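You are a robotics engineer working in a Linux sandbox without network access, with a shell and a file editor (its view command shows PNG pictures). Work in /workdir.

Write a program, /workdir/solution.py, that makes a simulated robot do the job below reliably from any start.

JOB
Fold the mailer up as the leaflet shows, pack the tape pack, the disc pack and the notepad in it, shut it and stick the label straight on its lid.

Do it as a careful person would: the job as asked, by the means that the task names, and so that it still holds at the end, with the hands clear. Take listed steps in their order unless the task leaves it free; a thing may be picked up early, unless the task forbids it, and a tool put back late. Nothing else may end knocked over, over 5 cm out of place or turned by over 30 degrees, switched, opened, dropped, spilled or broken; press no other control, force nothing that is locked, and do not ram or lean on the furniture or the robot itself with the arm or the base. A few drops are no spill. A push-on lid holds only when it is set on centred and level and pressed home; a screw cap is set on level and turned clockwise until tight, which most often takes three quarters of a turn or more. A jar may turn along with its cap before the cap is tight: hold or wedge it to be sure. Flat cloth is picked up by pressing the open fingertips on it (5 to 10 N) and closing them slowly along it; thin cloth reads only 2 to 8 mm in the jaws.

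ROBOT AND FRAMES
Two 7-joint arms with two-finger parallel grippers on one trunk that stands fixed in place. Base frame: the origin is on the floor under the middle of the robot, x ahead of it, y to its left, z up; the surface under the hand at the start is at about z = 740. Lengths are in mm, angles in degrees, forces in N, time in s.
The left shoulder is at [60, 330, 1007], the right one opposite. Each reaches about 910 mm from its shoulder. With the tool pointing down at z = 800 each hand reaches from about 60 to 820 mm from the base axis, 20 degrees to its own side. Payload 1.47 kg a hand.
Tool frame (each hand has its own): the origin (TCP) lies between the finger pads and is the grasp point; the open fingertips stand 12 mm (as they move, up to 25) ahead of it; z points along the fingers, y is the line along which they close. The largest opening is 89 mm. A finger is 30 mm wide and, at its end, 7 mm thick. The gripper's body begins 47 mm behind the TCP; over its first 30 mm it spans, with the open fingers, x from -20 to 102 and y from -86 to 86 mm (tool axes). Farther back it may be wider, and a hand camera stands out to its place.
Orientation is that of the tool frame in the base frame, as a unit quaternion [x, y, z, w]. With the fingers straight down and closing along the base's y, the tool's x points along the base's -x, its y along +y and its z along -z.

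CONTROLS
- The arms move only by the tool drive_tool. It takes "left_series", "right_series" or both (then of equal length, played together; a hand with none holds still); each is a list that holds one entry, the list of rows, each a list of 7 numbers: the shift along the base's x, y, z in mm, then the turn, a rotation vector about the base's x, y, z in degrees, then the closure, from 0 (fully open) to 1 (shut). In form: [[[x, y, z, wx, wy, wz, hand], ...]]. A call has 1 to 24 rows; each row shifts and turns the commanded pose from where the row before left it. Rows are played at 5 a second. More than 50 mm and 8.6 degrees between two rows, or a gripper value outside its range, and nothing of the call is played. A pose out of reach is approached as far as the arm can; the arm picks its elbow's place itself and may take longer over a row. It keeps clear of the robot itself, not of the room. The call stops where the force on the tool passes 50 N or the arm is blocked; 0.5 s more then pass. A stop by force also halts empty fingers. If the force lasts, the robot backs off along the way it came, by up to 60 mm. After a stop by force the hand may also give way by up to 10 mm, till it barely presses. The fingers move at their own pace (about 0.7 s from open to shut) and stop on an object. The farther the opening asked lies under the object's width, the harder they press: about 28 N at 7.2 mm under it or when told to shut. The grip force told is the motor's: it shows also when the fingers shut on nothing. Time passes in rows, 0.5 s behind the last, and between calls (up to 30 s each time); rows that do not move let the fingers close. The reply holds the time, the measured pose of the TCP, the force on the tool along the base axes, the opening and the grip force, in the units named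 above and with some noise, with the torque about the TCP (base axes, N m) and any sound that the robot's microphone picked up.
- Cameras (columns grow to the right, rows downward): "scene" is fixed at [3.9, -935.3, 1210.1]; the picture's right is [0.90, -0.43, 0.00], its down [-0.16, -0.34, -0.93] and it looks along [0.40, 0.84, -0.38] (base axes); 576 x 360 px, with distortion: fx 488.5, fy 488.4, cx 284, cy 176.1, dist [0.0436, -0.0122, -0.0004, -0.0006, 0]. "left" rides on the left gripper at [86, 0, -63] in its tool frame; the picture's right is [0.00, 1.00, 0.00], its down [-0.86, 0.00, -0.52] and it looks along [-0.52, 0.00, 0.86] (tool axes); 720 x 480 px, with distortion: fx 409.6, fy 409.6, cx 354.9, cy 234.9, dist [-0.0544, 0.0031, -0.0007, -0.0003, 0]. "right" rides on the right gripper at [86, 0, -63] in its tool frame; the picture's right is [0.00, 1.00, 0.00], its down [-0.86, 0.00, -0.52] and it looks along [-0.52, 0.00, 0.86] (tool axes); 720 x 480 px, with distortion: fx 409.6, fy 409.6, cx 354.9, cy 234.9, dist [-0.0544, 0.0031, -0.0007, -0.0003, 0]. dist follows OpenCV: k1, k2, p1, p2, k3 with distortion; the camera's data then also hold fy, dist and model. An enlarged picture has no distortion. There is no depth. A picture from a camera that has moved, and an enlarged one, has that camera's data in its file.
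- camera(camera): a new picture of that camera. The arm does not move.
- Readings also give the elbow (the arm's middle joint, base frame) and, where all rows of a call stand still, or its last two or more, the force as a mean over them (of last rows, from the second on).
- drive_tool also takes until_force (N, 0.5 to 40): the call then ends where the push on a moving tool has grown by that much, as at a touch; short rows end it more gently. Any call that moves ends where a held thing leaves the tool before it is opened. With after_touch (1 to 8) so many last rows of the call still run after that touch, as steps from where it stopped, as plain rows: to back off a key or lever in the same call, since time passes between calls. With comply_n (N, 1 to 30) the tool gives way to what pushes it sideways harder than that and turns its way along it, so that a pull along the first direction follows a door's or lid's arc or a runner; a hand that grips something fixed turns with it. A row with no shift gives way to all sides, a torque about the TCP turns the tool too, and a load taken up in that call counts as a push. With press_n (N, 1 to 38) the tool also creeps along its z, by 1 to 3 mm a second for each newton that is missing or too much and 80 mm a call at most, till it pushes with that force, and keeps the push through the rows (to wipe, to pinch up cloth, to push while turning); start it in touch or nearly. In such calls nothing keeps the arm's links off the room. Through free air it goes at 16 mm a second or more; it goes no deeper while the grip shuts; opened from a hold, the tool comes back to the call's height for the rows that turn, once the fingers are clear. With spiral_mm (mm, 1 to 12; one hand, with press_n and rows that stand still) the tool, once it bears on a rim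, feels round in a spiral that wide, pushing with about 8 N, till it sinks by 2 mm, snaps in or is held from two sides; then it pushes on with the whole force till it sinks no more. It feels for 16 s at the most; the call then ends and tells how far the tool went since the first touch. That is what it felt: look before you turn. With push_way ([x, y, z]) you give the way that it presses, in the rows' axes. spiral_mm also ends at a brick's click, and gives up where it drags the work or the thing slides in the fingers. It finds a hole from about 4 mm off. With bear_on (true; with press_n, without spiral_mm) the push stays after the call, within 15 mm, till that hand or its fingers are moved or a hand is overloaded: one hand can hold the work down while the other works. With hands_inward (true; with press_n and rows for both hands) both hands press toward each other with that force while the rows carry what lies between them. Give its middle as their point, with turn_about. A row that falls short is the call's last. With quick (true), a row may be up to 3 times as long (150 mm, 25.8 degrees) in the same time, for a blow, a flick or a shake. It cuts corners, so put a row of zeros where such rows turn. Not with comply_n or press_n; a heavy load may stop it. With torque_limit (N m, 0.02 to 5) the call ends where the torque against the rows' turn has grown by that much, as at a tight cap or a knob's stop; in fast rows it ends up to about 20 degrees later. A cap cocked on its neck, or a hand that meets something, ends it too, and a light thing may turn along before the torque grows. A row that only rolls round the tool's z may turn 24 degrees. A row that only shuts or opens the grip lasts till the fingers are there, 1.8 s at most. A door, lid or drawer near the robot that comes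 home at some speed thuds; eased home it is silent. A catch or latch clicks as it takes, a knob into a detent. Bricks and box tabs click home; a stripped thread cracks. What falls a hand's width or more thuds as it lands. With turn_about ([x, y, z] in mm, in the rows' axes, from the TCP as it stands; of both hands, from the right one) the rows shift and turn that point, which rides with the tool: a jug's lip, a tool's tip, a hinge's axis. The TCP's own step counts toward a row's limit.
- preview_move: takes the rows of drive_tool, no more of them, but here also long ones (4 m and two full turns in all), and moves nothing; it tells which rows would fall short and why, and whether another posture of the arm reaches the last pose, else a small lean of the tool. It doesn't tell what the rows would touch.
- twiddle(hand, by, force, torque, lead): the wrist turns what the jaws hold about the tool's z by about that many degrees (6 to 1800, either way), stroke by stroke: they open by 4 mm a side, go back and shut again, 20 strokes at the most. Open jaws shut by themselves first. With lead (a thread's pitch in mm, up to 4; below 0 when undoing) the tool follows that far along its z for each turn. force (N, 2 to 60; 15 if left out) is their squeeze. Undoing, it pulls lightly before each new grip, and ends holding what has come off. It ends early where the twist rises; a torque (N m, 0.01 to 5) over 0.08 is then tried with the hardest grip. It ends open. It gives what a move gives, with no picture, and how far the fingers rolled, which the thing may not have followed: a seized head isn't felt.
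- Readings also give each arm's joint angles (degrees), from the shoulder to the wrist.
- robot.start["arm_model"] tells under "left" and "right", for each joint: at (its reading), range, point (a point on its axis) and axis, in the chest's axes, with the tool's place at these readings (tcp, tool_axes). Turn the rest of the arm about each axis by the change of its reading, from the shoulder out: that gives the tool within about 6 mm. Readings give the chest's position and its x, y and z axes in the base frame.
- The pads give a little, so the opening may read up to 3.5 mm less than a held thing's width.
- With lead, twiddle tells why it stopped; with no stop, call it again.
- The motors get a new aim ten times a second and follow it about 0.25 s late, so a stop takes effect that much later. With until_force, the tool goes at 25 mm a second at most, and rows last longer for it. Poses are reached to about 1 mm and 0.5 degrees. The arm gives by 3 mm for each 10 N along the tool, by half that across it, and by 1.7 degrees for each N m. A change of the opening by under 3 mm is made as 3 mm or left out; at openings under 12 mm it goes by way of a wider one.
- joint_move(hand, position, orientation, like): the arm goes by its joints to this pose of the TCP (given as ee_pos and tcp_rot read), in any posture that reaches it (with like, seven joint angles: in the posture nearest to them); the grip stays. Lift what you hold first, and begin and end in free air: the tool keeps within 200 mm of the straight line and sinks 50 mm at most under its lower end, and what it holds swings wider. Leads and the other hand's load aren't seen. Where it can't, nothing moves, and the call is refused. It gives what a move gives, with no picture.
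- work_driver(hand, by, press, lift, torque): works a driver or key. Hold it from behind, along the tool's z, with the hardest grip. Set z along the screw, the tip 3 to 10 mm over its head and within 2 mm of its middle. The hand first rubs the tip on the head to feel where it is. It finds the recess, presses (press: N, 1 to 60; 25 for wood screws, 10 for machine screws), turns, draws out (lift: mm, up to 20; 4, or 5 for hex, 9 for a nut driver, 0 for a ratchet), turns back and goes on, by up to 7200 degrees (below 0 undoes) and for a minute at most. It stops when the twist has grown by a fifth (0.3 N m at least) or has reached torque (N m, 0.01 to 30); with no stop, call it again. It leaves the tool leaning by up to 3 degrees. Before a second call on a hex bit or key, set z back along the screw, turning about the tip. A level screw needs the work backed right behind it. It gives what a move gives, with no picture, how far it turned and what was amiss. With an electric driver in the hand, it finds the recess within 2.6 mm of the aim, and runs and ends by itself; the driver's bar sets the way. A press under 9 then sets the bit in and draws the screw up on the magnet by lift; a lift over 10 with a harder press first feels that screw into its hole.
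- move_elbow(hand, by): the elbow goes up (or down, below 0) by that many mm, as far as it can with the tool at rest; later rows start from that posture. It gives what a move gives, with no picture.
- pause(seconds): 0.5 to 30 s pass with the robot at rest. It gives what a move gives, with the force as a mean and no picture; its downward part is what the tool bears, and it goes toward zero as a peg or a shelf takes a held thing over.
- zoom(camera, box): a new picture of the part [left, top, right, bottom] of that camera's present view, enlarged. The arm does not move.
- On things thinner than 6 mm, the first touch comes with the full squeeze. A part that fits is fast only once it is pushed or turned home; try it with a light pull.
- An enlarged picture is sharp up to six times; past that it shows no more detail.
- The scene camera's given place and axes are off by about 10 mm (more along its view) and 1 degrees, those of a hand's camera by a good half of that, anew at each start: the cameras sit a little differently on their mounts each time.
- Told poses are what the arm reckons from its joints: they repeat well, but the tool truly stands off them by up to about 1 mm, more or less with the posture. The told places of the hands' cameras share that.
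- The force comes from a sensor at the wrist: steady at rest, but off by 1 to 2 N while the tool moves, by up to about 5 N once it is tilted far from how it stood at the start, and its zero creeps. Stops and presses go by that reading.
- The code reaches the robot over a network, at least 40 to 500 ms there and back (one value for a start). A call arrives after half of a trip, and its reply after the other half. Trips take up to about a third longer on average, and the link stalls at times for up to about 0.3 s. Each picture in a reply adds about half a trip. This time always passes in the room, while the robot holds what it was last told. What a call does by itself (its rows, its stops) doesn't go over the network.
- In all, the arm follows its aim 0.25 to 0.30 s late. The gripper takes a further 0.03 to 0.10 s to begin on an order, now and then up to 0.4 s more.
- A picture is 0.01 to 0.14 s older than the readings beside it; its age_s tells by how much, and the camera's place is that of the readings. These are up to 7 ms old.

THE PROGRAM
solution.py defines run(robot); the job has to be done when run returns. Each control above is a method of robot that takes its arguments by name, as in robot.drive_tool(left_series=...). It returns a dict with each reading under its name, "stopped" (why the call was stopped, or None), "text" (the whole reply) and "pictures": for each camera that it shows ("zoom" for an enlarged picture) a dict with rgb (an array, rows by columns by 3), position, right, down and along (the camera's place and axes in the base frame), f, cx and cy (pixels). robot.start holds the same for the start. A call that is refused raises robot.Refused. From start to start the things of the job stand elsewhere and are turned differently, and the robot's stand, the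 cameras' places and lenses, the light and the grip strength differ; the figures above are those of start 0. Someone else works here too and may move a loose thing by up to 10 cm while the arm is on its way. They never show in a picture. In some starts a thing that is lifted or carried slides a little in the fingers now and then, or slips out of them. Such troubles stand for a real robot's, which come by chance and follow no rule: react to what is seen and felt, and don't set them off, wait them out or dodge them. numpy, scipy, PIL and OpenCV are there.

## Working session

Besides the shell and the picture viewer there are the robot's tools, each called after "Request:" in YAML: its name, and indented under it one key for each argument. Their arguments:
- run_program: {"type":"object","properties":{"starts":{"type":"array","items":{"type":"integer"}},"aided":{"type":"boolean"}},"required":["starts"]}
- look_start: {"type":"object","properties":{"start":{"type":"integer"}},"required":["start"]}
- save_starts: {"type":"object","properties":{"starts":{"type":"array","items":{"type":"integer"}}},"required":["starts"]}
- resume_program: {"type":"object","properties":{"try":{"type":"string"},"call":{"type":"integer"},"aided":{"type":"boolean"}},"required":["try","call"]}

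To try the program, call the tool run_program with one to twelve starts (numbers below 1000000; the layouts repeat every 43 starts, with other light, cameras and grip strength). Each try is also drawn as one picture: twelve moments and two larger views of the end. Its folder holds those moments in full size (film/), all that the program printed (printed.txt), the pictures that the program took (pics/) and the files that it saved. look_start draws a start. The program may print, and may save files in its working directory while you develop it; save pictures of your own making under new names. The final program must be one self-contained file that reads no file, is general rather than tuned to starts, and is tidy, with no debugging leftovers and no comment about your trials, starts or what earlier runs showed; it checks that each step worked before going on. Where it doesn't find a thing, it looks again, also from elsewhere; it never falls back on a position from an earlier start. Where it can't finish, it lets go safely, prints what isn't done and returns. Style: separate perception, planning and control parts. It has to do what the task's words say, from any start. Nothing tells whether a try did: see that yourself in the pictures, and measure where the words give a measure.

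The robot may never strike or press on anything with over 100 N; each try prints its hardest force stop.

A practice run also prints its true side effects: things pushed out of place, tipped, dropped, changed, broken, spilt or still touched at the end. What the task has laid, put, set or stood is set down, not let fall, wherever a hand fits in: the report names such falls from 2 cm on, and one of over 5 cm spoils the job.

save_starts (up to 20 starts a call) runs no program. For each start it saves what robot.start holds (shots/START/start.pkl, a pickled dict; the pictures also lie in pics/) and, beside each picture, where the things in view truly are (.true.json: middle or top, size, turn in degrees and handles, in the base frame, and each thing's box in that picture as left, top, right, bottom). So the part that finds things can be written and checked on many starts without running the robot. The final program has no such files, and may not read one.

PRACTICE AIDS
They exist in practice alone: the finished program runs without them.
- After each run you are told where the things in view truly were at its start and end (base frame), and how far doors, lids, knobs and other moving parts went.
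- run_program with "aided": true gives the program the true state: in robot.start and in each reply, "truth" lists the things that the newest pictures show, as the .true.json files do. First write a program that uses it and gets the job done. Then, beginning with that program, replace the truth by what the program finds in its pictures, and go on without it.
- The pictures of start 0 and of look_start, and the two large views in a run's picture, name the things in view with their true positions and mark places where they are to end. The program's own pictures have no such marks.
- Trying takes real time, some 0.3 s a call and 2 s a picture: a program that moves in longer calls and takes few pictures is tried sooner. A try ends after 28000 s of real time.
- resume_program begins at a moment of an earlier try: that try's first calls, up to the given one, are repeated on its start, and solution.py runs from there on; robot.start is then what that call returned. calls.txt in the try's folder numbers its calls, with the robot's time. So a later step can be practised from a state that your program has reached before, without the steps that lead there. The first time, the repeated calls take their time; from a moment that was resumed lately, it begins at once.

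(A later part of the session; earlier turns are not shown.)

```bash
cd /workdir; cat src/a_base.py src/b_card.py src/c_tplan.py
```

```text
import re
from collections import namedtuple
from contextlib import suppress

import cv2
import numpy as np
from scipy.optimize import least_squares
from scipy.spatial.transform import Rotation

# ---------------------------------------------------------------- geometry

LEFT, RIGHT = "left", "right"
SIDE = {LEFT: 1, RIGHT: -1}
OTHER = {LEFT: RIGHT, RIGHT: LEFT}
OPEN = 88.8
POINT_DOWN = Rotation.from_quat([0, 1, 0, 0])
CAMERA_PLACE = np.array([86.0, 0.0, -63.0])
CAMERA_AXES = np.array([[0.0, 1.0, 0.0], [-0.855, 0.0, -0.518], [-0.518, 0.0, 0.855]])
CAMERA_TILT = 31.2


class Failure(Exception):
    """A step did not work and cannot be put right."""


def vec(*values):
    return np.array(values, float)


def sin(degrees):
    return np.sin(np.radians(degrees))


def cos(degrees):
    return np.cos(np.radians(degrees))


def wrap(degrees, period=360):
    return (degrees + period / 2) % period - period / 2


def spin(axis, degrees):
    return Rotation.from_rotvec(np.asarray(axis, float) * degrees, degrees=True)


def about_z(degrees):
    return spin((0, 0, 1), degrees)


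def steps(first, last, step):
    """Evenly spaced values from first to last, at most step apart."""
    return np.linspace(first, last, int(np.ceil(abs(last - first) / step)) + 1)


def reach(opening):
    """How far the fingertips stand ahead of the TCP at this opening."""
    return float(np.interp(opening, [0, 8.4, 22, 33, 44, 56, 67, 78, OPEN],
                           [24.7, 25.5, 25.5, 25.1, 24.1, 22.3, 19.8, 16.6, 12.5]))


class Pose:
    """A hand's pose in the base frame.

    tip lies midway between the fingertips, heading is the side that the camera stands out to,
    and lean is a level vector: the way the wrist leans off the vertical, in degrees.
    """

    def __init__(self, tip, heading, lean=(0, 0), opening=0.0):
        self.tip = np.array(tip, float)
        self.heading = float(heading)
        self.lean = np.array(lean, float)
        self.opening = float(opening)

    @classmethod
    def of_tool(cls, tcp, rotation, opening, near):
        """The pose of a tool frame, with its heading within half a turn of near."""
        back = -rotation.apply([0, 0, 1])
        level = max(np.hypot(back[0], back[1]), 1e-9)
        lean = back[:2] / level * np.degrees(np.arctan2(level, back[2]))
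        camera = (spin((-lean[1], lean[0], 0), 1).inv() * rotation).apply([1, 0, 0])
        heading = near + wrap(np.degrees(np.arctan2(camera[1], camera[0])) - near)
        return cls(tcp - back * reach(opening), heading, lean, opening)

    @property
    def rotation(self):
        return spin((-self.lean[1], self.lean[0], 0), 1) * about_z(self.heading + 180) * POINT_DOWN

    @property
    def tcp(self):
        return self.tip - self.rotation.apply([0, 0, reach(self.opening)])

    def but(self, **changes):
        return Pose(**{**vars(self), **changes})

    def shifted(self, *shift):
        return self.but(tip=self.tip + np.ravel(shift))

    def backed(self, distance):
        return self.shifted(self.rotation.apply([0, 0, -distance]))

    def turned(self, point, turn):
        """This pose carried round a point by a rotation."""
        heading = self.heading + turn.as_rotvec(degrees=True)[2]
        return Pose.of_tool(point + turn.apply(self.tcp - point), turn * self.rotation, self.opening, heading)

    def apart(self, other):
        """How far two poses differ, with a degree counted as two millimetres."""
        return np.linalg.norm(self.tip - other.tip) + 2 * np.degrees((self.rotation * other.rotation.inv()).magnitude())

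    def towards(self, other, part):
        return Pose(*(mine + (theirs - mine) * part
                      for mine, theirs in zip(vars(self).values(), vars(other).values())))


class Frame:
    """A level frame: an origin and the heading of its x axis."""

    def __init__(self, origin, heading):
        self.origin = np.array(origin, float)
        self.heading = float(heading)

    def way(self, *local):
        return about_z(self.heading).apply(np.ravel(local))

    def point(self, *local):
        return self.origin + self.way(*local)

    def local(self, points):
        return about_z(-self.heading).apply(np.asarray(points, float) - self.origin)

    def pose(self, hand, tip, turn, lean=(0, 0), opening=0.0):
        """A hand's pose given in this frame.

        At turn 0 the camera stands out toward -x, at 90 toward the other arm, at 180 toward +x
        and at 270 toward the hand's own side, which is the range that its wrist can roll through.
        """
        return Pose(self.point(tip), self.heading + 180 + SIDE[hand] * turn, self.way(*lean, 0)[:2], opening)

    def pad_pose(self, hand, point, facing, turn, lean=(0, 0), opening=OPEN):
        """A pose with the tip of one pad at a point: the pad whose face looks along facing."""
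        pose = self.pose(hand, point, turn, lean, opening)
        across = pose.rotation.apply([0, 1, 0])
        return pose.shifted(across * np.sign(across @ self.way(facing)) * opening / 2)


# ---------------------------------------------------------------- the mailer's shape
# Its frame lies on the table under the middle of the base, with x toward the lid and y to the left.

TABLE = 740.0
CARD = 3.0
HALF_DEPTH, HALF_WIDTH, WALL = 61.5, 103.2, 73.0
LID, FLAP, SIDE_PANEL = 119.5, 65.0, 150.0


def mirrored(half):
    return half + [(x, -y) for x, y in reversed(half)]


def make_panels():
    """For each panel: its parent, a point on its crease, the crease's axis and its flat outline."""
    panels = {
        "base": (None, (0, 0), (0, 0), mirrored([(-61.5, 103.2), (61.5, 103.2)])),
        "front": ("base", (-61.5, 0), (0, 1),
                  mirrored([(-61.5, 100), (-134.5, 100), (-134.5, 11), (-127, 8), (-123.5, 0)])),
        "back": ("base", (61.5, 0), (0, -1), mirrored([(61.5, 100), (134.7, 100)])),
        "lid": ("back", (134.7, 0), (0, -1), mirrored([(134.7, 92), (254, 92)])),
        "flap": ("lid", (254, 0), (0, -1), mirrored([(254, 86.5), (299, 86.5), (313, 81), (319, 66.5)])),
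    }
    ear = [(64.5, 100), (64.5, 152), (68.5, 156), (116, 156), (129.5, 131), (132, 100)]
    wing = [(136.5, 92), (137, 100), (140.5, 110), (146, 120), (154, 130), (165, 140), (186.5, 155), (223, 155), (246, 92)]
    for name, side in SIDE.items():
        for part, parent, crease, outline in (
                ("front ear", "front", 100, [(-x, y) for x, y in ear]),
                ("back ear", "back", 100, ear),
                ("wing", "lid", 92, wing),
                ("outer", "base", 103.2, [(-62.5, 103.2), (-62.5, 176.2), (62.5, 176.2), (62.5, 103.2)]),
                ("top", f"{name} outer", 176.2, [(-58.5, 176.2), (-58.5, 183.1), (58.5, 183.1), (58.5, 176.2)]),
                ("inner", f"{name} top", 183.1, [(-58.5, 183.1), (-55.5, 253), (55.5, 253), (58.5, 183.1)])):
            panels[f"{name} {part}"] = (parent, (0, side * crease), (side, 0), [(x, side * y) for x, y in outline])
    return panels


PANELS = make_panels()


def placements(folds):
    """For each panel the rotation matrix and shift that take it from flat to the given fold angles."""
    placed = {None: (np.eye(3), np.zeros(3))}
    for name, (parent, crease, axis, _) in PANELS.items():
        turn, shift = placed[parent]
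        fold = cv2.Rodrigues(vec(*axis, 0) * np.radians(folds.get(name, 0)))[0]
        pivot = vec(*crease, CARD / 2)
        placed[name] = turn @ fold, shift + turn @ (pivot - fold @ pivot)
    return placed


# ---------------------------------------------------------------- the goods and the label
# Each is known by its size and by a sketch of its print: discs (x, y, radius) and bars (x from, to, y from, to).

Thing = namedtuple("Thing", "name size ground marks")
PAPER = (255, 250, 230)
NOTEPAD = Thing("notepad", (75, 52, 17), PAPER, [((245, 85, 75), -18, 0, 14), ((175, 195, 150), 3, 33, -3, 4)])
DISC_PACK = Thing("disc pack", (90, 50, 16), (70, 120, 70),
                  [((250, 200, 110), x, 7, 8) for x in (-27, -9, 9, 27)] + [((160, 190, 150), -35, 35, -16, -10)])
TAPE_PACK = Thing("tape pack", (110, 45, 17), (255, 195, 185),
                  [((215, 45, 35), -35, 5, 14), ((75, 115, 75), 0, 5, 14), ((250, 190, 90), 35, 5, 14),
                   ((215, 140, 135), -45, 45, -19, -13)] + [(PAPER, x, 5, 9) for x in (-35, 0, 35)])
LABEL = Thing("label", (100, 92, 0), (250, 250, 250),
              [((250, 185, 175), -41, 38, 30, 37), ((140, 135, 130), -34, 34, -35, -20)]
              + [((200, 195, 190), -41, end, y, y + 7) for y, end in ((13, 40), (2, 22), (-9, 17))])
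GOODS = (NOTEPAD, DISC_PACK, TAPE_PACK)
MAT, FEEDER = 8.0, 75.0


def top_of(thing, place, floor):
    """The middle of a thing's top when it lies at a place on a floor this high over the table."""
    return vec(*place[:2], TABLE + floor + thing.size[2])


# ---------------------------------------------------------------- planning: what an arm reaches

def shoulder(hand):
    return vec(60, SIDE[hand] * 330, 1007)


def in_reach(hand, pose):
    """Whether the wrist is near enough to the shoulder to leave the elbow bent."""
    along = pose.rotation.apply([0, 0, 1])
    flange = pose.tcp - 247 * along - shoulder(hand)
    return np.hypot(flange @ along, np.linalg.norm(np.cross(flange, along)) - 76) < 638


def raised(hand, pose, height):
    """A pose lifted to a height, and drawn toward the shoulder if it would be out of reach there."""
    if pose.tip[2] >= height:
        return pose
    pose = pose.shifted(0, 0, height - pose.tip[2])
    while not in_reach(hand, pose):
        pose = pose.shifted((shoulder(hand) - pose.tip) * (0.02, 0.02, 0))
    return pose


def elbow_up(hand, pose):
    """Rough joint angles for a hand that points down, with the shoulder untwisted and the elbow over the arm."""
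    x, y, _ = pose.tcp - shoulder(hand)
    inward = np.degrees(np.arctan2(-SIDE[hand] * y, x))
    return vec(inward - 10, 0, 10, 110, 0, 75, inward + SIDE[hand] * (pose.heading - 180) - 180)


def posture(model, hand, pose, rough):
    """The joint angles that reach a pose with the shoulder's twist as in some rough ones."""
    def misses(angles):
        turn, shift = np.eye(3), shoulder(hand) * (0, 0, 1)
        for by, axis, point in zip(angles - model["at"], model["axis"], model["point"]):
            step = cv2.Rodrigues(np.radians(by) * np.array(axis))[0]
            turn, shift = turn @ step, shift + turn @ (point - step @ point)
        askew = Rotation.from_matrix(turn @ np.transpose(model["tool_axes"])) * pose.rotation.inv()
        return np.r_[turn @ model["tcp"] + shift - pose.tcp, 5 * askew.as_rotvec(degrees=True),
                     (angles - rough) * (0.02, 0.02, 0.5, 0.02, 0.02, 0.02, 0.02)]

    return least_squares(misses, rough, max_nfev=20).x


# ---------------------------------------------------------------- planning: where the mailer lies for each step

# A station: the least, best and greatest x, y and heading at which both arms reach their work, and the zones
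# (x from, to, y from, to in the mailer's frame) taken up by the card, by fingers at the table, and by a hand's body.
Station = namedtuple("Station", "x y heading card fingers body")
SPREAD_CARD = [(-60, 60, -256, 256), (-85, 0, -100, 100)]
FLAT_CARD = SPREAD_CARD + [(66, 250, -158, 158), (250, 322, -88, 88)]
FOR_WALLS = Station((380, 430, 450), (-200, -100, -10), (-4, 0, 8), FLAT_CARD, [], [(-140, 0, -160, 160)])
FOR_RIGHT_EARS = Station((420, 450, 520), (-200, -70, 60), (-8, 0, 4), SPREAD_CARD, [],
                         [(-200, -100, -220, 0), (-100, 50, -280, 0), (50, 200, -296, 0)])
FOR_LEFT_SIDE = Station((420, 450, 510), (-220, -100, 40), (-8, 0, 4), SPREAD_CARD,
                        [(-50, 0, 0, 296), (-80, 150, 0, 205)], [(-110, 0, -160, 0)])
FOR_RIGHT_SIDE = Station((470, 490, 540), (-160, -20, 130), (-8, 0, 12), [(-60, 60, -256, 0), (-85, 62, -100, 125)], [],
                         [(-100, 30, -420, 0)])
FOR_PACKING = Station((450, 470, 490), (-150, -70, -40), (0, 0, 0), [(-80, 66, -125, 125)], [(-60, 66, 0, 215)],
                      [(-200, 66, -225, 0)])


def zone_points(zones):
    return np.concatenate([rim([(x0, y0), (x1, y0), (x1, y1), (x0, y1)], 12)[:, 0] for x0, x1, y0, y1 in zones])


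class Site:
    """How far each place on the table is from anything that stands there, and from the tall label feeder."""

    FRAME, HALF, PITCH = Frame((500, 0, TABLE), 0), 170, 4
    MARGIN = 20

    def __init__(self, taken, label):
        def feeder(front):
            corners = np.array([label.point(x, y, 0) for x, y in ((-58, front), (58, front), (58, 93), (-58, 93))])
            return cv2.fillConvexPoly(np.zeros(taken.shape, np.uint8), self.cells(corners[:, :2]).astype(np.int32), 1) > 0

        self.from_feeder = self.distances(feeder(-44))
        self.from_any = self.distances((taken & (self.from_feeder > 50)) | feeder(-21))

    def cells(self, points):
        return np.clip(np.round((points - self.FRAME.origin[:2]) / self.PITCH).astype(int) + self.HALF, 0, 2 * self.HALF)

    def distances(self, taken):
        outside, inside = (cv2.distanceTransform(mask.astype(np.uint8), cv2.DIST_L2, 5) for mask in (~taken, taken))
        return (outside - inside) * self.PITCH

    def crowding(self, distances, zones, places):
        """For each place (x, y, heading), by how much the zones lack their margin there."""
        x, y = zone_points(zones).T
        along, across = cos(places[..., 2:]), sin(places[..., 2:])
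        cells = self.cells(np.stack([x * along - y * across, x * across + y * along], -1) + places[..., None, :2])
        return np.maximum(self.MARGIN - distances[cells[..., 1], cells[..., 0]].min(-1), 0)

    def place(self, station):
        """The mailer's frame for a station."""
        ranges = station.x, station.y, station.heading
        places = np.stack(np.meshgrid(*[np.arange(least, most + 1, step) for (least, _, most), step
                                        in zip(ranges, (10, 5, 4))]), -1).reshape(-1, 3)
        cost = (self.crowding(self.from_any, station.card + station.fingers, places) ** 2
                + self.crowding(self.from_feeder, station.body, places) ** 2
                + abs(places - [best for _, best, _ in ranges]) @ (0.3, 0.1, 3))
        x, y, heading = places[cost.argmin()]
        return Frame((x, y, TABLE), heading)

    def route(self, start, station):
        """Two frames that take the mailer to a station with its card clear of what stands around."""
        goal = self.place(station)
        first, last = (vec(*frame.origin[:2], frame.heading) for frame in (start, goal))
        detours = np.stack(np.meshgrid(*[np.arange(-80, 81, 20)] * 2, vec(-0.5, 0, 0.5) * (last - first)[2]), -1)
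        detours = detours.reshape(-1, 3)
        middles = (first + last) / 2 + detours
        parts = np.linspace(0, 1, 7)[1:, None, None]
        ways = np.concatenate([first + (middles - first) * parts, middles + (last - middles) * parts])
        cost = (self.crowding(self.from_any, station.card, ways) ** 2).mean(0) + abs(detours) @ (0.3, 0.3, 0.3)
        x, y, heading = middles[cost.argmin()]
        return Frame((x, y, TABLE), heading), goal
```

```bash
cd /workdir; cat src/d_control.py src/d_eyes.py
```

```text
# ---------------------------------------------------------------- control: the arms

class Arms:
    """Moves the two hands through poses and keeps track of what they were last told."""

    ROW_TIME = 0.2
    ROWS_A_CALL = 24
    UNLOADED = 2.5
    GIVE = 0.6
    HAND_LEVEL = (-28, 55, -52, 125, 65, 128, -97)
    CLEAR = TABLE + 310

    def __init__(self, robot):
        self.robot = robot
        self.reading = robot.start
        self.bearing = {}
        self.unplayed = {}
        self.clicks = 0
        self.aim = {hand: Pose((0, 0, 0), 180, opening=OPEN) for hand in SIDE}
        for hand in SIDE:
            self.aim[hand] = self.measured(hand)

    def call(self, control, **arguments):
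        reply = getattr(self.robot, control)(**arguments)
        if "left_ee_pos" in reply:
            self.reading = reply
        self.clicks += sum(line.count("click") for line in reply["text"].splitlines() if "heard" in line)
        return reply

    def measured(self, hand):
        aim = self.aim[hand]
        return Pose.of_tool(np.array(self.reading[hand + "_ee_pos"]),
                            Rotation.from_quat(self.reading[hand + "_tcp_rot"]), aim.opening, aim.heading)

    def force(self, hand):
        return np.array(self.reading[hand + "_wrist_force"])

    def width(self, hand):
        return self.reading[hand + "_grip_width"]

    def holds(self, hand):
        """Whether something keeps the fingers from shutting as far as they were told."""
        return self.width(hand) > self.aim[hand].opening + 1.2

    def rows(self, paths, speed):
        """The poses that each hand passes through, row by row."""
        now = {hand: self.aim[hand] for hand in paths}
        series = {hand: [] for hand in paths}
        for index in range(max(map(len, paths.values()))):
            goal = {hand: path[min(index, len(path) - 1)] for hand, path in paths.items()}
            count = 1
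            for hand in paths:
                a, b = now[hand], goal[hand]
                turn = abs(b.heading - a.heading) + np.linalg.norm(b.lean - a.lean)
                length = np.linalg.norm(b.tip - a.tip) / (speed * self.ROW_TIME)
                count = max(count, length, turn / 8, abs(b.opening - a.opening) / 25)
            count = int(np.ceil(count - 1e-6))
            for hand in paths:
                series[hand] += [now[hand].towards(goal[hand], (k + 1) / count) for k in range(count)]
            now = goal
        return series

    @staticmethod
    def row(before, after):
        turn = (after.rotation * before.rotation.inv()).as_rotvec(degrees=True)
        closure = np.clip(1 - after.opening / OPEN, 0, 1)
        return [float(value) for value in (*(after.tcp - before.tcp), *turn, closure)]

    def drive(self, paths, speed=180, **options):
        """Play one path for each given hand. Returns why it was stopped, or None."""
        for hand in paths:
            if np.linalg.norm(self.force(hand)) < self.UNLOADED:
                self.aim[hand] = self.measured(hand)
        series = self.rows(paths, speed)
        for first in range(0, len(next(iter(series.values()))), self.ROWS_A_CALL):
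            arguments = {}
            for hand, poses in series.items():
                poses = [self.aim[hand]] + poses[first:first + self.ROWS_A_CALL]
                arguments[hand + "_series"] = [[self.row(a, b) for a, b in zip(poses, poses[1:])]]
                self.aim[hand] = poses[-1]
            reply = self.call("drive_tool", **arguments, **options)
            stopped = reply["stopped"]
            if not stopped and "out of reach" in reply["text"]:
                if any(self.measured(hand).apart(self.aim[hand]) > 8 for hand in series):
                    stopped = "out of reach"
            if stopped or options:
                for hand in series:
                    self.aim[hand] = self.measured(hand)
            if stopped:
                row = re.search(r"in row (\d+)", stopped)
                played = first + int(row.group(1)) - 1 if row else first
                self.unplayed = {hand: poses[min(played, len(poses) - 1):] for hand, poses in series.items()}
                return stopped
        return None

    def move(self, hand, *poses, speed=180):
        self.move_both({hand: poses}, speed)

    def move_both(self, paths, speed=180):
        """Play the paths to their ends. Card that springs off the pads stops a call, but does no harm."""
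        stopped = self.drive(paths, speed)
        for _ in range(4):
            if not stopped or "left the tool" not in stopped:
                break
            stopped = self.drive(self.unplayed, speed)
        if stopped:
            raise Failure("a move was " + stopped)

    def swing(self, hand, pose, rough=None):
        """Go to a pose in free air by the joints, into a posture far from their ends. Returns whether it could."""
        angles = posture(self.robot.start["arm_model"][hand], hand, pose, elbow_up(hand, pose) if rough is None else rough)
        try:
            self.call("joint_move", hand=hand, position=pose.tcp.tolist(), orientation=pose.rotation.as_quat().tolist(),
                      like=angles.tolist())
        except self.robot.Refused:
            return False
        self.aim[hand] = pose.but(opening=self.aim[hand].opening)
        self.aim[hand] = self.measured(hand)
        return True

    def travel(self, hand, pose):
        """Go to a pose high over everything. Going by the joints undoes the twist that the arm gathers as it works."""
        if self.aim[hand].tip[2] < self.CLEAR - 5:
            self.move(hand, raised(hand, self.aim[hand], self.CLEAR), speed=230)
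        high = raised(hand, pose, self.CLEAR)
        if not self.swing(hand, high):
            self.move(hand, high, speed=230)
        if high is not pose or self.aim[hand].opening != pose.opening:
            self.move(hand, pose, speed=230)

    def park(self, hand):
        turn = np.clip(SIDE[hand] * (self.aim[hand].heading - 180), 45, 225)
        self.travel(hand, Frame((450, SIDE[hand] * 420, self.CLEAR), 0).pose(hand, (0, 0, 0), turn, opening=self.aim[hand].opening))

    def raise_elbow(self, hand):
        self.call("move_elbow", hand=hand, by=200)

    def shift(self, hand, *shift, speed=180):
        self.move(hand, self.aim[hand].shifted(*shift), speed=speed)

    def wait(self, seconds):
        self.call("pause", seconds=seconds)

    def jaws(self, hand, opening):
        """Open or shut the fingers with the wrist at rest. Returns the width that they came to."""
        aim = self.aim[hand]
        after = Pose.of_tool(aim.tcp, aim.rotation, opening, aim.heading)
        self.call("drive_tool", **{hand + "_series": [[self.row(after, after)]]})
        self.aim[hand] = after
        return self.width(hand)

    def touch(self, hand, shift, force=2.0, speed=12):
        """Go along a shift until something is felt. Returns whether it was."""
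        return self.drive({hand: [self.aim[hand].shifted(shift)]}, speed, until_force=force) is not None

    def press(self, hand, poses, way, force, speed=20, **options):
        """Go through poses while pushing along way."""
        way = [float(value) for value in np.asarray(way) / np.linalg.norm(way)]
        return self.drive({hand: poses}, speed, press_n=force, push_way=way, **options)

    def bear(self, hand, force, way=(0, 0, -1)):
        """Push, and keep pushing until this hand is moved again."""
        self.press(hand, [self.aim[hand]] * 4, way, force, bear_on=True)
        self.bearing[hand] = np.asarray(way) / np.linalg.norm(way) * (force * self.GIVE + 20)

    def ease_off(self, hand):
        """End a push by going back the way it came, so that the hand drags nothing along."""
        self.shift(hand, -self.bearing.pop(hand), speed=50)

    def set_down(self, hand):
        """Lower whatever the hand may carry until it rests on something, and open."""
        if self.holds(hand):
            self.touch(hand, (0, 0, TABLE - self.aim[hand].tip[2]), 3, 25)
        self.jaws(hand, min(self.width(hand) + 20, OPEN))

    def let_go(self, hand):
        """End whatever the hand is doing, and take it out of the way."""
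        if hand in self.bearing:
            self.ease_off(hand)
        self.set_down(hand)
        if self.aim[hand].tip[2] < self.CLEAR - 5:
            self.drive({hand: [self.aim[hand].backed(80)]}, 60)
        self.park(hand)


# ---------------------------------------------------------------- control: looking

def overlook(hand, point, turn, lean=CAMERA_TILT, heading=0):
    """The pose that puts a hand's camera at a point. With the full lean it looks straight down."""
    heading += 180 + SIDE[hand] * turn
    pose = Pose((0, 0, 0), heading, (-lean * cos(heading), -lean * sin(heading)), OPEN)
    return pose.shifted(point - pose.tcp - pose.rotation.apply(CAMERA_PLACE))


class Eyes:
    """Takes the hand cameras to where they see, and keeps what was last known of the mailer and the things."""

    SURE, FAIRLY_SURE, LIKELY = 0.55, 0.42, 0.32

    def __init__(self, arms):
        self.arms = arms
        self.mounts = {hand: np.zeros(6) for hand in SIDE}
        self.mailer = None
        self.places = {}

    def view(self, hand, pose=None):
        if pose:
            self.arms.travel(hand, pose)
        picture = self.arms.call("camera", camera=hand)["pictures"][hand]
        return View(picture, hand, self.mounts[hand], self.arms.width(hand))

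    def survey(self):
        """Find the blank, and the cameras' true mounts by seeing it from several sides. Returns the pictures."""
        for x in (490, 420, 600):
            views = [self.view(hand, overlook(hand, vec(x, side * 200, 1280), 180)) for hand, side in SIDE.items()]
            blank = find_blank(views)
            if not blank:
                continue
            middle = blank.frame.point(70, 0, 0)
            for hand, side in SIDE.items():
                self.arms.park(OTHER[hand])
                views += [self.view(hand, pose) for pose in (
                    overlook(hand, middle + (0, 0, 440), 180), overlook(hand, middle + (0, 0, 400), 90),
                    overlook(hand, middle + (-190, side * 50, 370), 20, 0))]
            self.mailer, mounts = fit_outline(views, blank, calibrate=list(SIDE))
            if self.mailer.agreement > 0.8:
                self.mounts = mounts
                for view in views:
                    view.mount = mounts[view.hand]
                return views
        raise Failure("the flat mailer was not found")

    def fit_mailer(self, view, free=(), headings=(0,)):
        """The mailer as a picture shows it: near where it was, or else wherever it has got to."""
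        near = fit_outline([view], self.mailer, free)[0]
        if near.agreement > 0.85:
            return near
        moved = fit_outline([view], match_silhouette([view], self.mailer, free, headings), free)[0]
        return max(near, moved, key=lambda mailer: mailer.agreement)

    def check_mailer(self, hand, free=()):
        """Look at the mailer from a hand's own side, and take over its place and the angles of the free folds."""
        side = SIDE[hand]
        for place, turn in (((10, side * 200, 400), 270), ((90, side * 190, 420), 245), ((-50, side * 250, 440), 270)):
            box = self.mailer.frame
            seen = self.fit_mailer(self.view(hand, overlook(hand, box.point(place), turn, 0, box.heading)), free, (0, -25, 25))
            if seen.agreement > 0.6:
                self.mailer = seen
                return
        raise Failure("the mailer does not have the shape that it should have by now")

    def spot(self, view, thing, near, radius, floors):
        """The frame of a thing's top, if a picture shows it lying on one of the floors near a point."""
        sureness, place = best(find_thing(view, thing, top_of(thing, near, floor), radius) for floor in floors)
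        if sureness < self.SURE:
            return None
        self.places[thing.name] = place
        return place

    def glimpse(self, view, thing, frame, leeway, widest):
        """The frame of a print that is seen too aslant or too bent for its edges to be judged, or None."""
        drawn = sketch(thing, 1.5)
        likeness, place = best(match_print(view, turned, drawn, leeway, 1.5) for turned in turns(frame, widest, 0.5))
        return place if likeness > self.LIKELY else None

    def confirm(self, view, thing, floors):
        """The frame of a thing's top, if a close picture shows it on one of the floors where it was last seen."""
        last = self.places[thing.name]
        sureness, place = best(confirm_thing(view, thing, Frame(top_of(thing, last.origin, floor), last.heading))
                               for floor in floors)
        return place if sureness > self.FAIRLY_SURE else None

    def search(self, hand, thing, floors):
        """Look for a thing from above, first where it was last seen and then all over this hand's side."""
        side = SIDE[hand]
        spots = [(x, side * y) for y in (420, 240, 60) for x in (400, 580)]
        if thing.name in self.places:
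            spots.insert(0, self.places[thing.name].origin[:2])
        for x, y in spots:
            view = self.view(hand, overlook(hand, vec(max(x, 330), y - side * 60, TABLE + 400), 90, 20))
            if place := self.spot(view, thing, (x, y), 280, floors):
                return place
        raise Failure(f"the {thing.name} was not found")


class Work:
    """What all steps of the job share."""

    def __init__(self, arms, eyes, site):
        self.arms, self.eyes, self.site = arms, eyes, site

    @property
    def box(self):
        return self.eyes.mailer.frame

    @property
    def folds(self):
        return self.eyes.mailer.folds

    def folded(self, angles):
        self.folds.update(angles)

    def insist(self, step, free):
        """Do a step. If it fails, let go, see how the mailer and its free folds stand now, and do it again."""
        for _ in range(2):
            try:
                return step()
            except Failure:
                for hand in SIDE:
                    self.arms.let_go(hand)
                self.eyes.check_mailer(LEFT, free)
                self.arms.park(LEFT)
        return step()

    def must_hold(self, hand, part):
        if not self.arms.holds(hand):
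            raise Failure(f"the {hand} hand has no hold of the {part}")

    def hover(self, hand, stance, height):
        """Take up a stance over the mailer, and again if this hand's camera shows it to have been moved."""
        for _ in range(3):
            self.arms.move_both({mover: [pose] for mover, pose in stance(height).items()})
            seen = self.eyes.fit_mailer(self.eyes.view(hand), headings=(0, -25, 25))
            if seen.agreement < 0.6:
                raise Failure("the mailer is not where it was")
            if np.linalg.norm(seen.frame.origin - self.box.origin) < 5:
                return
            self.eyes.mailer = seen
            self.arms.move_both({mover: [self.arms.aim[mover].shifted(0, 0, 20)] for mover in SIDE})
        raise Failure("the mailer does not stay in its place")
```

```bash
cd /workdir; cat src/e_fold.py
```

```text
# ---------------------------------------------------------------- control: folding the mailer

class Folder(Work):
    """Folds the blank into a tray with its lid standing open."""

    GRIP_Y, GRIP_Z = 28, 48

    def about_y(self, pose, x, degrees):
        """A pose carried round a crease that lies on the table at x. Positive is away from the robot."""
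        return pose.turned(self.box.point(x, 0, CARD / 2), spin(self.box.way(0, 1, 0), degrees))

    def front_grip(self, hand, angle=90, opening=0.0):
        """The pose of a hand on the front wall when that stands at this angle."""
        upright = self.box.pose(hand, (-HALF_DEPTH, SIDE[hand] * self.GRIP_Y, self.GRIP_Z), 90, opening=opening)
        return self.about_y(upright, -HALF_DEPTH, angle - 90)

    def steadying_grip(self, hand, angle=90, opening=0.0):
        """A grip on the front wall that leaves the other side of the mailer free."""
        side = SIDE[hand]
        upright = self.box.pose(hand, (-HALF_DEPTH, side * 50, 42), 270, (0, side * 20), opening)
        return self.about_y(upright, -HALF_DEPTH, angle - 90)

    def hold_down(self, hand, force):
        self.arms.touch(hand, (0, 0, -20))
        self.arms.bear(hand, force, self.box.way(-0.3, 0, -1))

    def prying_pad(self, x, z, opening=44):
        return self.box.pad_pose(RIGHT, (x, -self.GRIP_Y, z), (1, 0, 0), 90, (-6, 0), opening)

    def prying_stance(self, height):
        """The right pad before the front wall's edge, and the left hand in line with it over the base."""
        holders = [self.box.pose(LEFT, (42, -self.GRIP_Y, 17), 225, (22 - aside, 20 + 2 * aside)) for aside in range(16)]
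        holder = next((pose for pose in holders if in_reach(LEFT, pose)), holders[-1])
        return {LEFT: holder.shifted(0, 0, min(height, 50)), RIGHT: self.prying_pad(-HALF_DEPTH - WALL - 6, 7 + height)}

    def pry_front_wall(self):
        """Press a pad against the edge of the flat wall, and lift it by that until its crease gives."""
        arms, box = self.arms, self.box

        def edge(angle):
            return box.way(-WALL * cos(angle), 0, WALL * sin(angle))

        arms.press(RIGHT, [arms.aim[RIGHT]] * 8, box.way(1, 0, -0.1), 14)
        for first, last in ((0, 8), (8, 20), (20, 35), (35, 50)):
            now, middle = arms.aim[RIGHT], (first + last) / 2
            path = [now.shifted(edge(angle) - edge(first)) for angle in steps(first, last, 1.5 if first < 10 else 3)[1:]]
            arms.press(RIGHT, path, box.way(cos(middle), 0, -sin(middle)), 14)

    def scoop_front_wall(self):
        """Reach under the wall that has sprung back part of the way, stand it up and take hold of it."""
        arms, pad, outside = self.arms, self.prying_pad, -HALF_DEPTH - WALL - 8
        arms.move(RIGHT, pad(-115, 62), pad(outside, 50, 70), pad(outside, 6, 70), speed=70)
        arms.move(RIGHT, *[pad(-HALF_DEPTH - WALL * cos(angle), max(6, 79 * sin(angle) - 29),
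                               np.interp(angle, (25, 50, 90), (70, 38, 16))) for angle in steps(20, 86, 6)], speed=50)
        arms.move(RIGHT, self.front_grip(RIGHT, opening=14), self.front_grip(RIGHT), speed=40)

    def lift_front_wall(self):
        arms = self.arms
        for hand in (RIGHT, LEFT):
            arms.travel(hand, self.prying_stance(150)[hand])
        for height in (150, 40, 0):
            self.hover(RIGHT, self.prying_stance, height)
        arms.touch(RIGHT, (0, 0, -12))
        self.hold_down(LEFT, 34)
        self.pry_front_wall()
        self.scoop_front_wall()
        arms.ease_off(LEFT)
        arms.move(RIGHT, self.front_grip(RIGHT), speed=40)
        arms.drive({LEFT: [self.box.pose(LEFT, (42, 160, 110), 225, (-15, 30))]})
        arms.park(LEFT)
        self.must_hold(RIGHT, "front wall")
        self.folded({"front": 90})

    def carry(self, hand, station):
        """Slide the mailer over the table to a station by what a hand holds of it."""
        path = [self.arms.aim[hand]]
        for goal in self.site.route(self.box, station):
            start, grip = self.box, path[-1]
            turn = goal.heading - start.heading
            path += [grip.turned(start.origin, about_z(turn * part)).shifted((goal.origin - start.origin) * part)
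                     for part in np.linspace(0, 1, 2 + int(abs(turn) / 3))[1:]]
            self.eyes.mailer.frame = goal
        self.arms.move(hand, *path[1:], speed=70)

    def overfold_front_wall(self, top=152):
        """Hold the wall folded well over until its crease has set, so that it springs back to upright."""
        self.arms.move(RIGHT, *[self.front_grip(RIGHT, angle) for angle in steps(90, top, 6)], speed=60)
        self.arms.wait(12)
        self.arms.move(RIGHT, *[self.front_grip(RIGHT, angle) for angle in steps(top, 88, 6)], speed=60)

    def break_back_crease(self):
        """Hold the back wall down and swing the base up by the front wall."""
        arms, box = self.arms, self.box

        def swung(angle):
            grip = self.front_grip(RIGHT, 90 + angle * 0.1)
            hinge = box.point(-HALF_DEPTH, 0, CARD / 2)
            depth = 2 * HALF_DEPTH
            return grip.shifted(box.point(HALF_DEPTH - depth * cos(angle), 0, CARD / 2 + depth * sin(angle)) - hinge)

        holder = box.pose(LEFT, (112, 40, 19), 225, (12, 32))
        arms.travel(LEFT, holder)
        self.hold_down(LEFT, 14)
        arms.move(RIGHT, *map(swung, steps(0, 100, 5)), speed=80)
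        arms.move(RIGHT, *map(swung, steps(100, 60, 5)), speed=80)
        arms.ease_off(LEFT)
        arms.move(LEFT, arms.aim[LEFT].shifted(box.way(0, 200, 130)))
        arms.move(RIGHT, *map(swung, steps(60, 0, 5)), speed=80)

    def wing_grip(self, angle, opening=0.0, hand=LEFT):
        """The pose of a hand on the lid's wing when the back wall stands at this angle."""
        upright = self.box.pose(hand, (HALF_DEPTH, SIDE[hand] * 118, 135), 270, (0, SIDE[hand] * 55), opening)
        return self.about_y(upright, HALF_DEPTH, 90 - angle)

    def overfold_back_wall(self, top=148):
        arms = self.arms
        ready = self.wing_grip(40, 70)
        arms.move(LEFT, ready.backed(60).shifted(0, 0, 30), ready.backed(60))
        arms.move(LEFT, ready, self.wing_grip(42), speed=70)
        arms.move(LEFT, *[self.wing_grip(angle) for angle in steps(42, 65, 6)], speed=90)
        self.must_hold(LEFT, "lid")
        arms.move(RIGHT, self.front_grip(RIGHT, 86), self.front_grip(RIGHT, 85, 40), speed=40)
        arms.move(RIGHT, arms.aim[RIGHT].backed(60), self.box.pose(RIGHT, (-60, -260, 230), 180, opening=40))
        for first, last in ((65, 100), (100, 125), (125, top)):
            arms.raise_elbow(LEFT)
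            arms.move(LEFT, *[self.wing_grip(angle).shifted(0, 0, -3) for angle in steps(first, last, 5)], speed=100)
        arms.wait(6)
        arms.move(LEFT, *[self.wing_grip(angle).shifted(0, 0, -1) for angle in steps(top, 85, 5)], speed=100)
        arms.move(LEFT, self.wing_grip(82, 60), speed=40)
        arms.move(LEFT, arms.aim[LEFT].backed(70))

    def take_front_wall(self, hand, angle):
        """Take the leaning front wall between the pads, to steady the mailer."""
        ready = self.steadying_grip(hand, angle, 44)
        self.arms.travel(hand, ready.backed(90))
        self.arms.move(hand, ready.backed(45))
        self.arms.move(hand, ready, self.steadying_grip(hand, angle, 16), self.steadying_grip(hand, angle), speed=70)
        self.arms.move(hand, self.steadying_grip(hand, 87).shifted(0, 0, -1.5), speed=40)
        self.must_hold(hand, "front wall")

    def leave_front_wall(self, hand):
        self.arms.move(hand, self.steadying_grip(hand, 87), self.steadying_grip(hand, 85, 36), speed=40)
        self.arms.move(hand, self.arms.aim[hand].backed(90))

    def ear_path(self, hand, end):
        """The shut fingers' way round the front (-1) or back (1) ear, low down so that the wall keeps standing."""
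        side = SIDE[hand]
        # Each station: distance in from the wall, y, height, the hand's turn, its lean along x and outward.
        if end > 0:
            stations = [(-42, 190, 62, 195, -12, 48), (-42, 144, 22, 195, -12, 48), (10, 143, 22, 195, -18, 45),
                        (32, 135, 22, 200, -20, 42), (44, 116, 22, 205, -18, 42), (44, 92, 22, 225, -18, 40),
                        (34, 68, 22, 245, -24, 32), (25, 58, 22, 245, -26, 32)]
        else:
            stations = [(-42, 140, 100, 225, -10, 20), (-42, 140, 20, 225, -10, 20), (12, 146, 20, 225, -8, 22),
                        (36, 138, 20, 225, -6, 25), (48, 118, 20, 225, -5, 25), (48, 96, 20, 225, -5, 25),
                        (44, 83, 20, 225, -5, 25), (39, 72, 20, 225, -4, 25)]
        return [self.box.pose(hand, (end * (HALF_DEPTH - inward), side * y, z), turn, (along, side * outward))
                for inward, y, z, turn, along, outward in stations]

    def fold_ear(self, hand, end):
        path = self.ear_path(hand, end)
        self.arms.move(hand, path[0].shifted(0, 0, 70), path[0])
        self.arms.move(hand, *path[1:5], speed=70)
        self.arms.move(hand, *path[5:], speed=70)
        self.arms.wait(3)
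        self.arms.move(hand, *path[-2:-5:-1], speed=90)
        self.arms.move(hand, self.arms.aim[hand].backed(100))

    def side_path(self, hand):
        """The shut fingers' way from under the side panel until that stands upright."""
        side = SIDE[hand]
        return [self.box.pose(hand, (-30 + angle / 4, side * (HALF_WIDTH + 135 * cos(angle) + 14 * sin(angle)),
                                     max(14, 130 * sin(angle) - 4)), 90, (0, side * 45)) for angle in steps(0, 90, 7.5)]

    def raise_side(self, hand, tipped):
        """While the other hand tips the mailer through these poses, reach under its side panel and stand that up."""
        arms, box, other = self.arms, self.box, OTHER[hand]
        path = self.side_path(hand)
        outside = path[0].shifted(box.way(0, SIDE[hand] * 40, 0))
        arms.travel(hand, outside.shifted(0, 0, 120).but(opening=0))
        arms.move(other, *tipped, speed=70)
        arms.move(hand, outside, path[0], speed=80)
        arms.move(other, *reversed(tipped), speed=70)
        arms.move(hand, *path[1:], speed=90)

    def rolling_pose(self, hand, angle):
        """The inner fingertip on the inner wall when that has been rolled over by this angle."""
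        side = SIDE[hand]
        radius = np.interp(angle, (100, 150), (50, 64))
        inner = np.interp(angle, (0, 90, 150), (103, 98, 97)) - radius * sin(angle) + 12 * max(cos(angle), 0)
        opening = np.interp(angle, (55, 90), (0, 1)) * (np.interp(angle, (100, 135), (112, 106)) - inner)
        height = max(77 + radius * cos(angle), 19)
        lean = np.interp(angle, (70, 130), (0, -12)), side * np.interp(angle, (0, 70), (45, 0))
        return self.box.pose(hand, (-3, side * (inner + opening / 2), height), np.interp(angle, (0, 70), (90, 0)),
                             lean, opening)

    def side_grip(self, hand, opening=0.0):
        """The pose of a hand astride a double side wall, its palm just over the wall's top."""
        return self.box.pose(hand, (-3, SIDE[hand] * 100, 19), 0, (-12, 0), opening)

    def roll_side(self, hand, first, last):
        self.arms.move(hand, *[self.rolling_pose(hand, angle) for angle in steps(first, last, 7)[1:]], speed=50)

    def lock_side(self, hand):
        """Squeeze the double wall shut and press on its top until the tabs click into the floor."""
        arms = self.arms
        tabs = 4 if hand == RIGHT else 2
        arms.move(hand, self.rolling_pose(hand, 172), speed=20)
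        for force in (30, 34, 38):
            arms.move(hand, *[self.side_grip(hand)] * 3, speed=20)
            arms.press(hand, [arms.aim[hand].but(opening=9)] * 14, (0, 0, -1), force)
            arms.jaws(hand, 26)
            arms.shift(hand, 0, 0, force * arms.GIVE + 6, speed=50)
            arms.move(hand, self.side_grip(hand, 26), speed=30)
            if arms.clicks >= tabs:
                break
        else:
            raise Failure(f"the {hand} side wall's tabs did not click home")
        self.folded({f"{hand} {part}": 90 for part in ("outer", "top", "inner")})

    def take_wing(self, hand, angle):
        """Take the lid by its wing and stand the back wall upright."""
        ready = self.wing_grip(angle, 70, hand)
        self.arms.move(hand, ready.backed(70).shifted(0, 0, 30), ready.backed(70))
        self.arms.move(hand, ready, *[self.wing_grip(part, 0, hand) for part in steps(angle, 90, 5)], speed=70)
        self.must_hold(hand, "lid")

    def leave_wing(self, hand):
        self.arms.move(hand, self.wing_grip(88, 50, hand), speed=40)
        self.arms.move(hand, self.arms.aim[hand].backed(70))

    def take_up_front_wall(self):
        self.insist(self.lift_front_wall, ("front",))
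        self.carry(RIGHT, FOR_WALLS)
        self.eyes.check_mailer(LEFT)

    def stand_up_walls(self):
        self.break_back_crease()
        self.overfold_front_wall()
        self.overfold_back_wall()
        self.folded({"front": 86, "back": 85})
        self.arms.park(RIGHT)
        self.eyes.check_mailer(LEFT, ("front", "back", "lid"))

    def fold_ears(self, hand, station):
        holder = OTHER[hand]
        self.take_front_wall(holder, self.folds["front"])
        self.carry(holder, station)
        self.folded({"front": 87})
        self.eyes.check_mailer(hand, ("back", "lid"))
        self.arms.move(hand, self.arms.aim[hand].but(opening=0).shifted(0, SIDE[hand] * 100, 0))
        for end, name in ((1, "back"), (-1, "front")):
            self.fold_ear(hand, end)
            self.folded({f"{hand} {name} ear": 88})

    def fold_right_ears(self):
        self.fold_ears(RIGHT, FOR_RIGHT_EARS)
        self.leave_front_wall(LEFT)
        self.arms.park(LEFT)
        self.eyes.check_mailer(RIGHT, ("front", "back", "lid"))

    def fold_left_ears(self):
        self.fold_ears(LEFT, FOR_LEFT_SIDE)

    def fold_left_side(self):
        level = self.arms.aim[RIGHT]
        self.raise_side(LEFT, [self.about_y(level, HALF_DEPTH, angle) for angle in steps(0, 24, 4)])
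        self.roll_side(LEFT, 0, 90)
        self.folded({"left outer": 88, "left top": 45, "left inner": 45})
        self.leave_front_wall(RIGHT)
        self.eyes.check_mailer(RIGHT, ("back", "lid"))
        self.take_wing(RIGHT, self.folds["back"])
        self.roll_side(LEFT, 90, 165)
        self.lock_side(LEFT)
        self.folded({"front": 90, "back": 88})
        self.arms.move(LEFT, self.side_grip(LEFT), speed=30)
        self.leave_wing(RIGHT)

    def fold_right_side(self):
        arms = self.arms
        arms.park(RIGHT)
        self.carry(LEFT, FOR_RIGHT_SIDE)
        self.eyes.check_mailer(RIGHT, ("back", "lid"))
        arms.park(RIGHT)
        level, edge = arms.aim[LEFT], self.box.point(0, HALF_WIDTH + CARD / 2, 0)
        self.raise_side(RIGHT, [level.turned(edge, spin(self.box.way(-1, 0, 0), angle)) for angle in steps(0, 9, 3)])
        self.roll_side(RIGHT, 0, 165)
        self.lock_side(RIGHT)
        self.folded({"back": 90})
        arms.move(RIGHT, arms.aim[RIGHT].backed(90))
        arms.park(RIGHT)
        self.carry(LEFT, FOR_PACKING)
        arms.move(LEFT, self.side_grip(LEFT, 26), speed=40)
        arms.move(LEFT, arms.aim[LEFT].backed(110))
        self.eyes.check_mailer(LEFT, ("lid",))
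```

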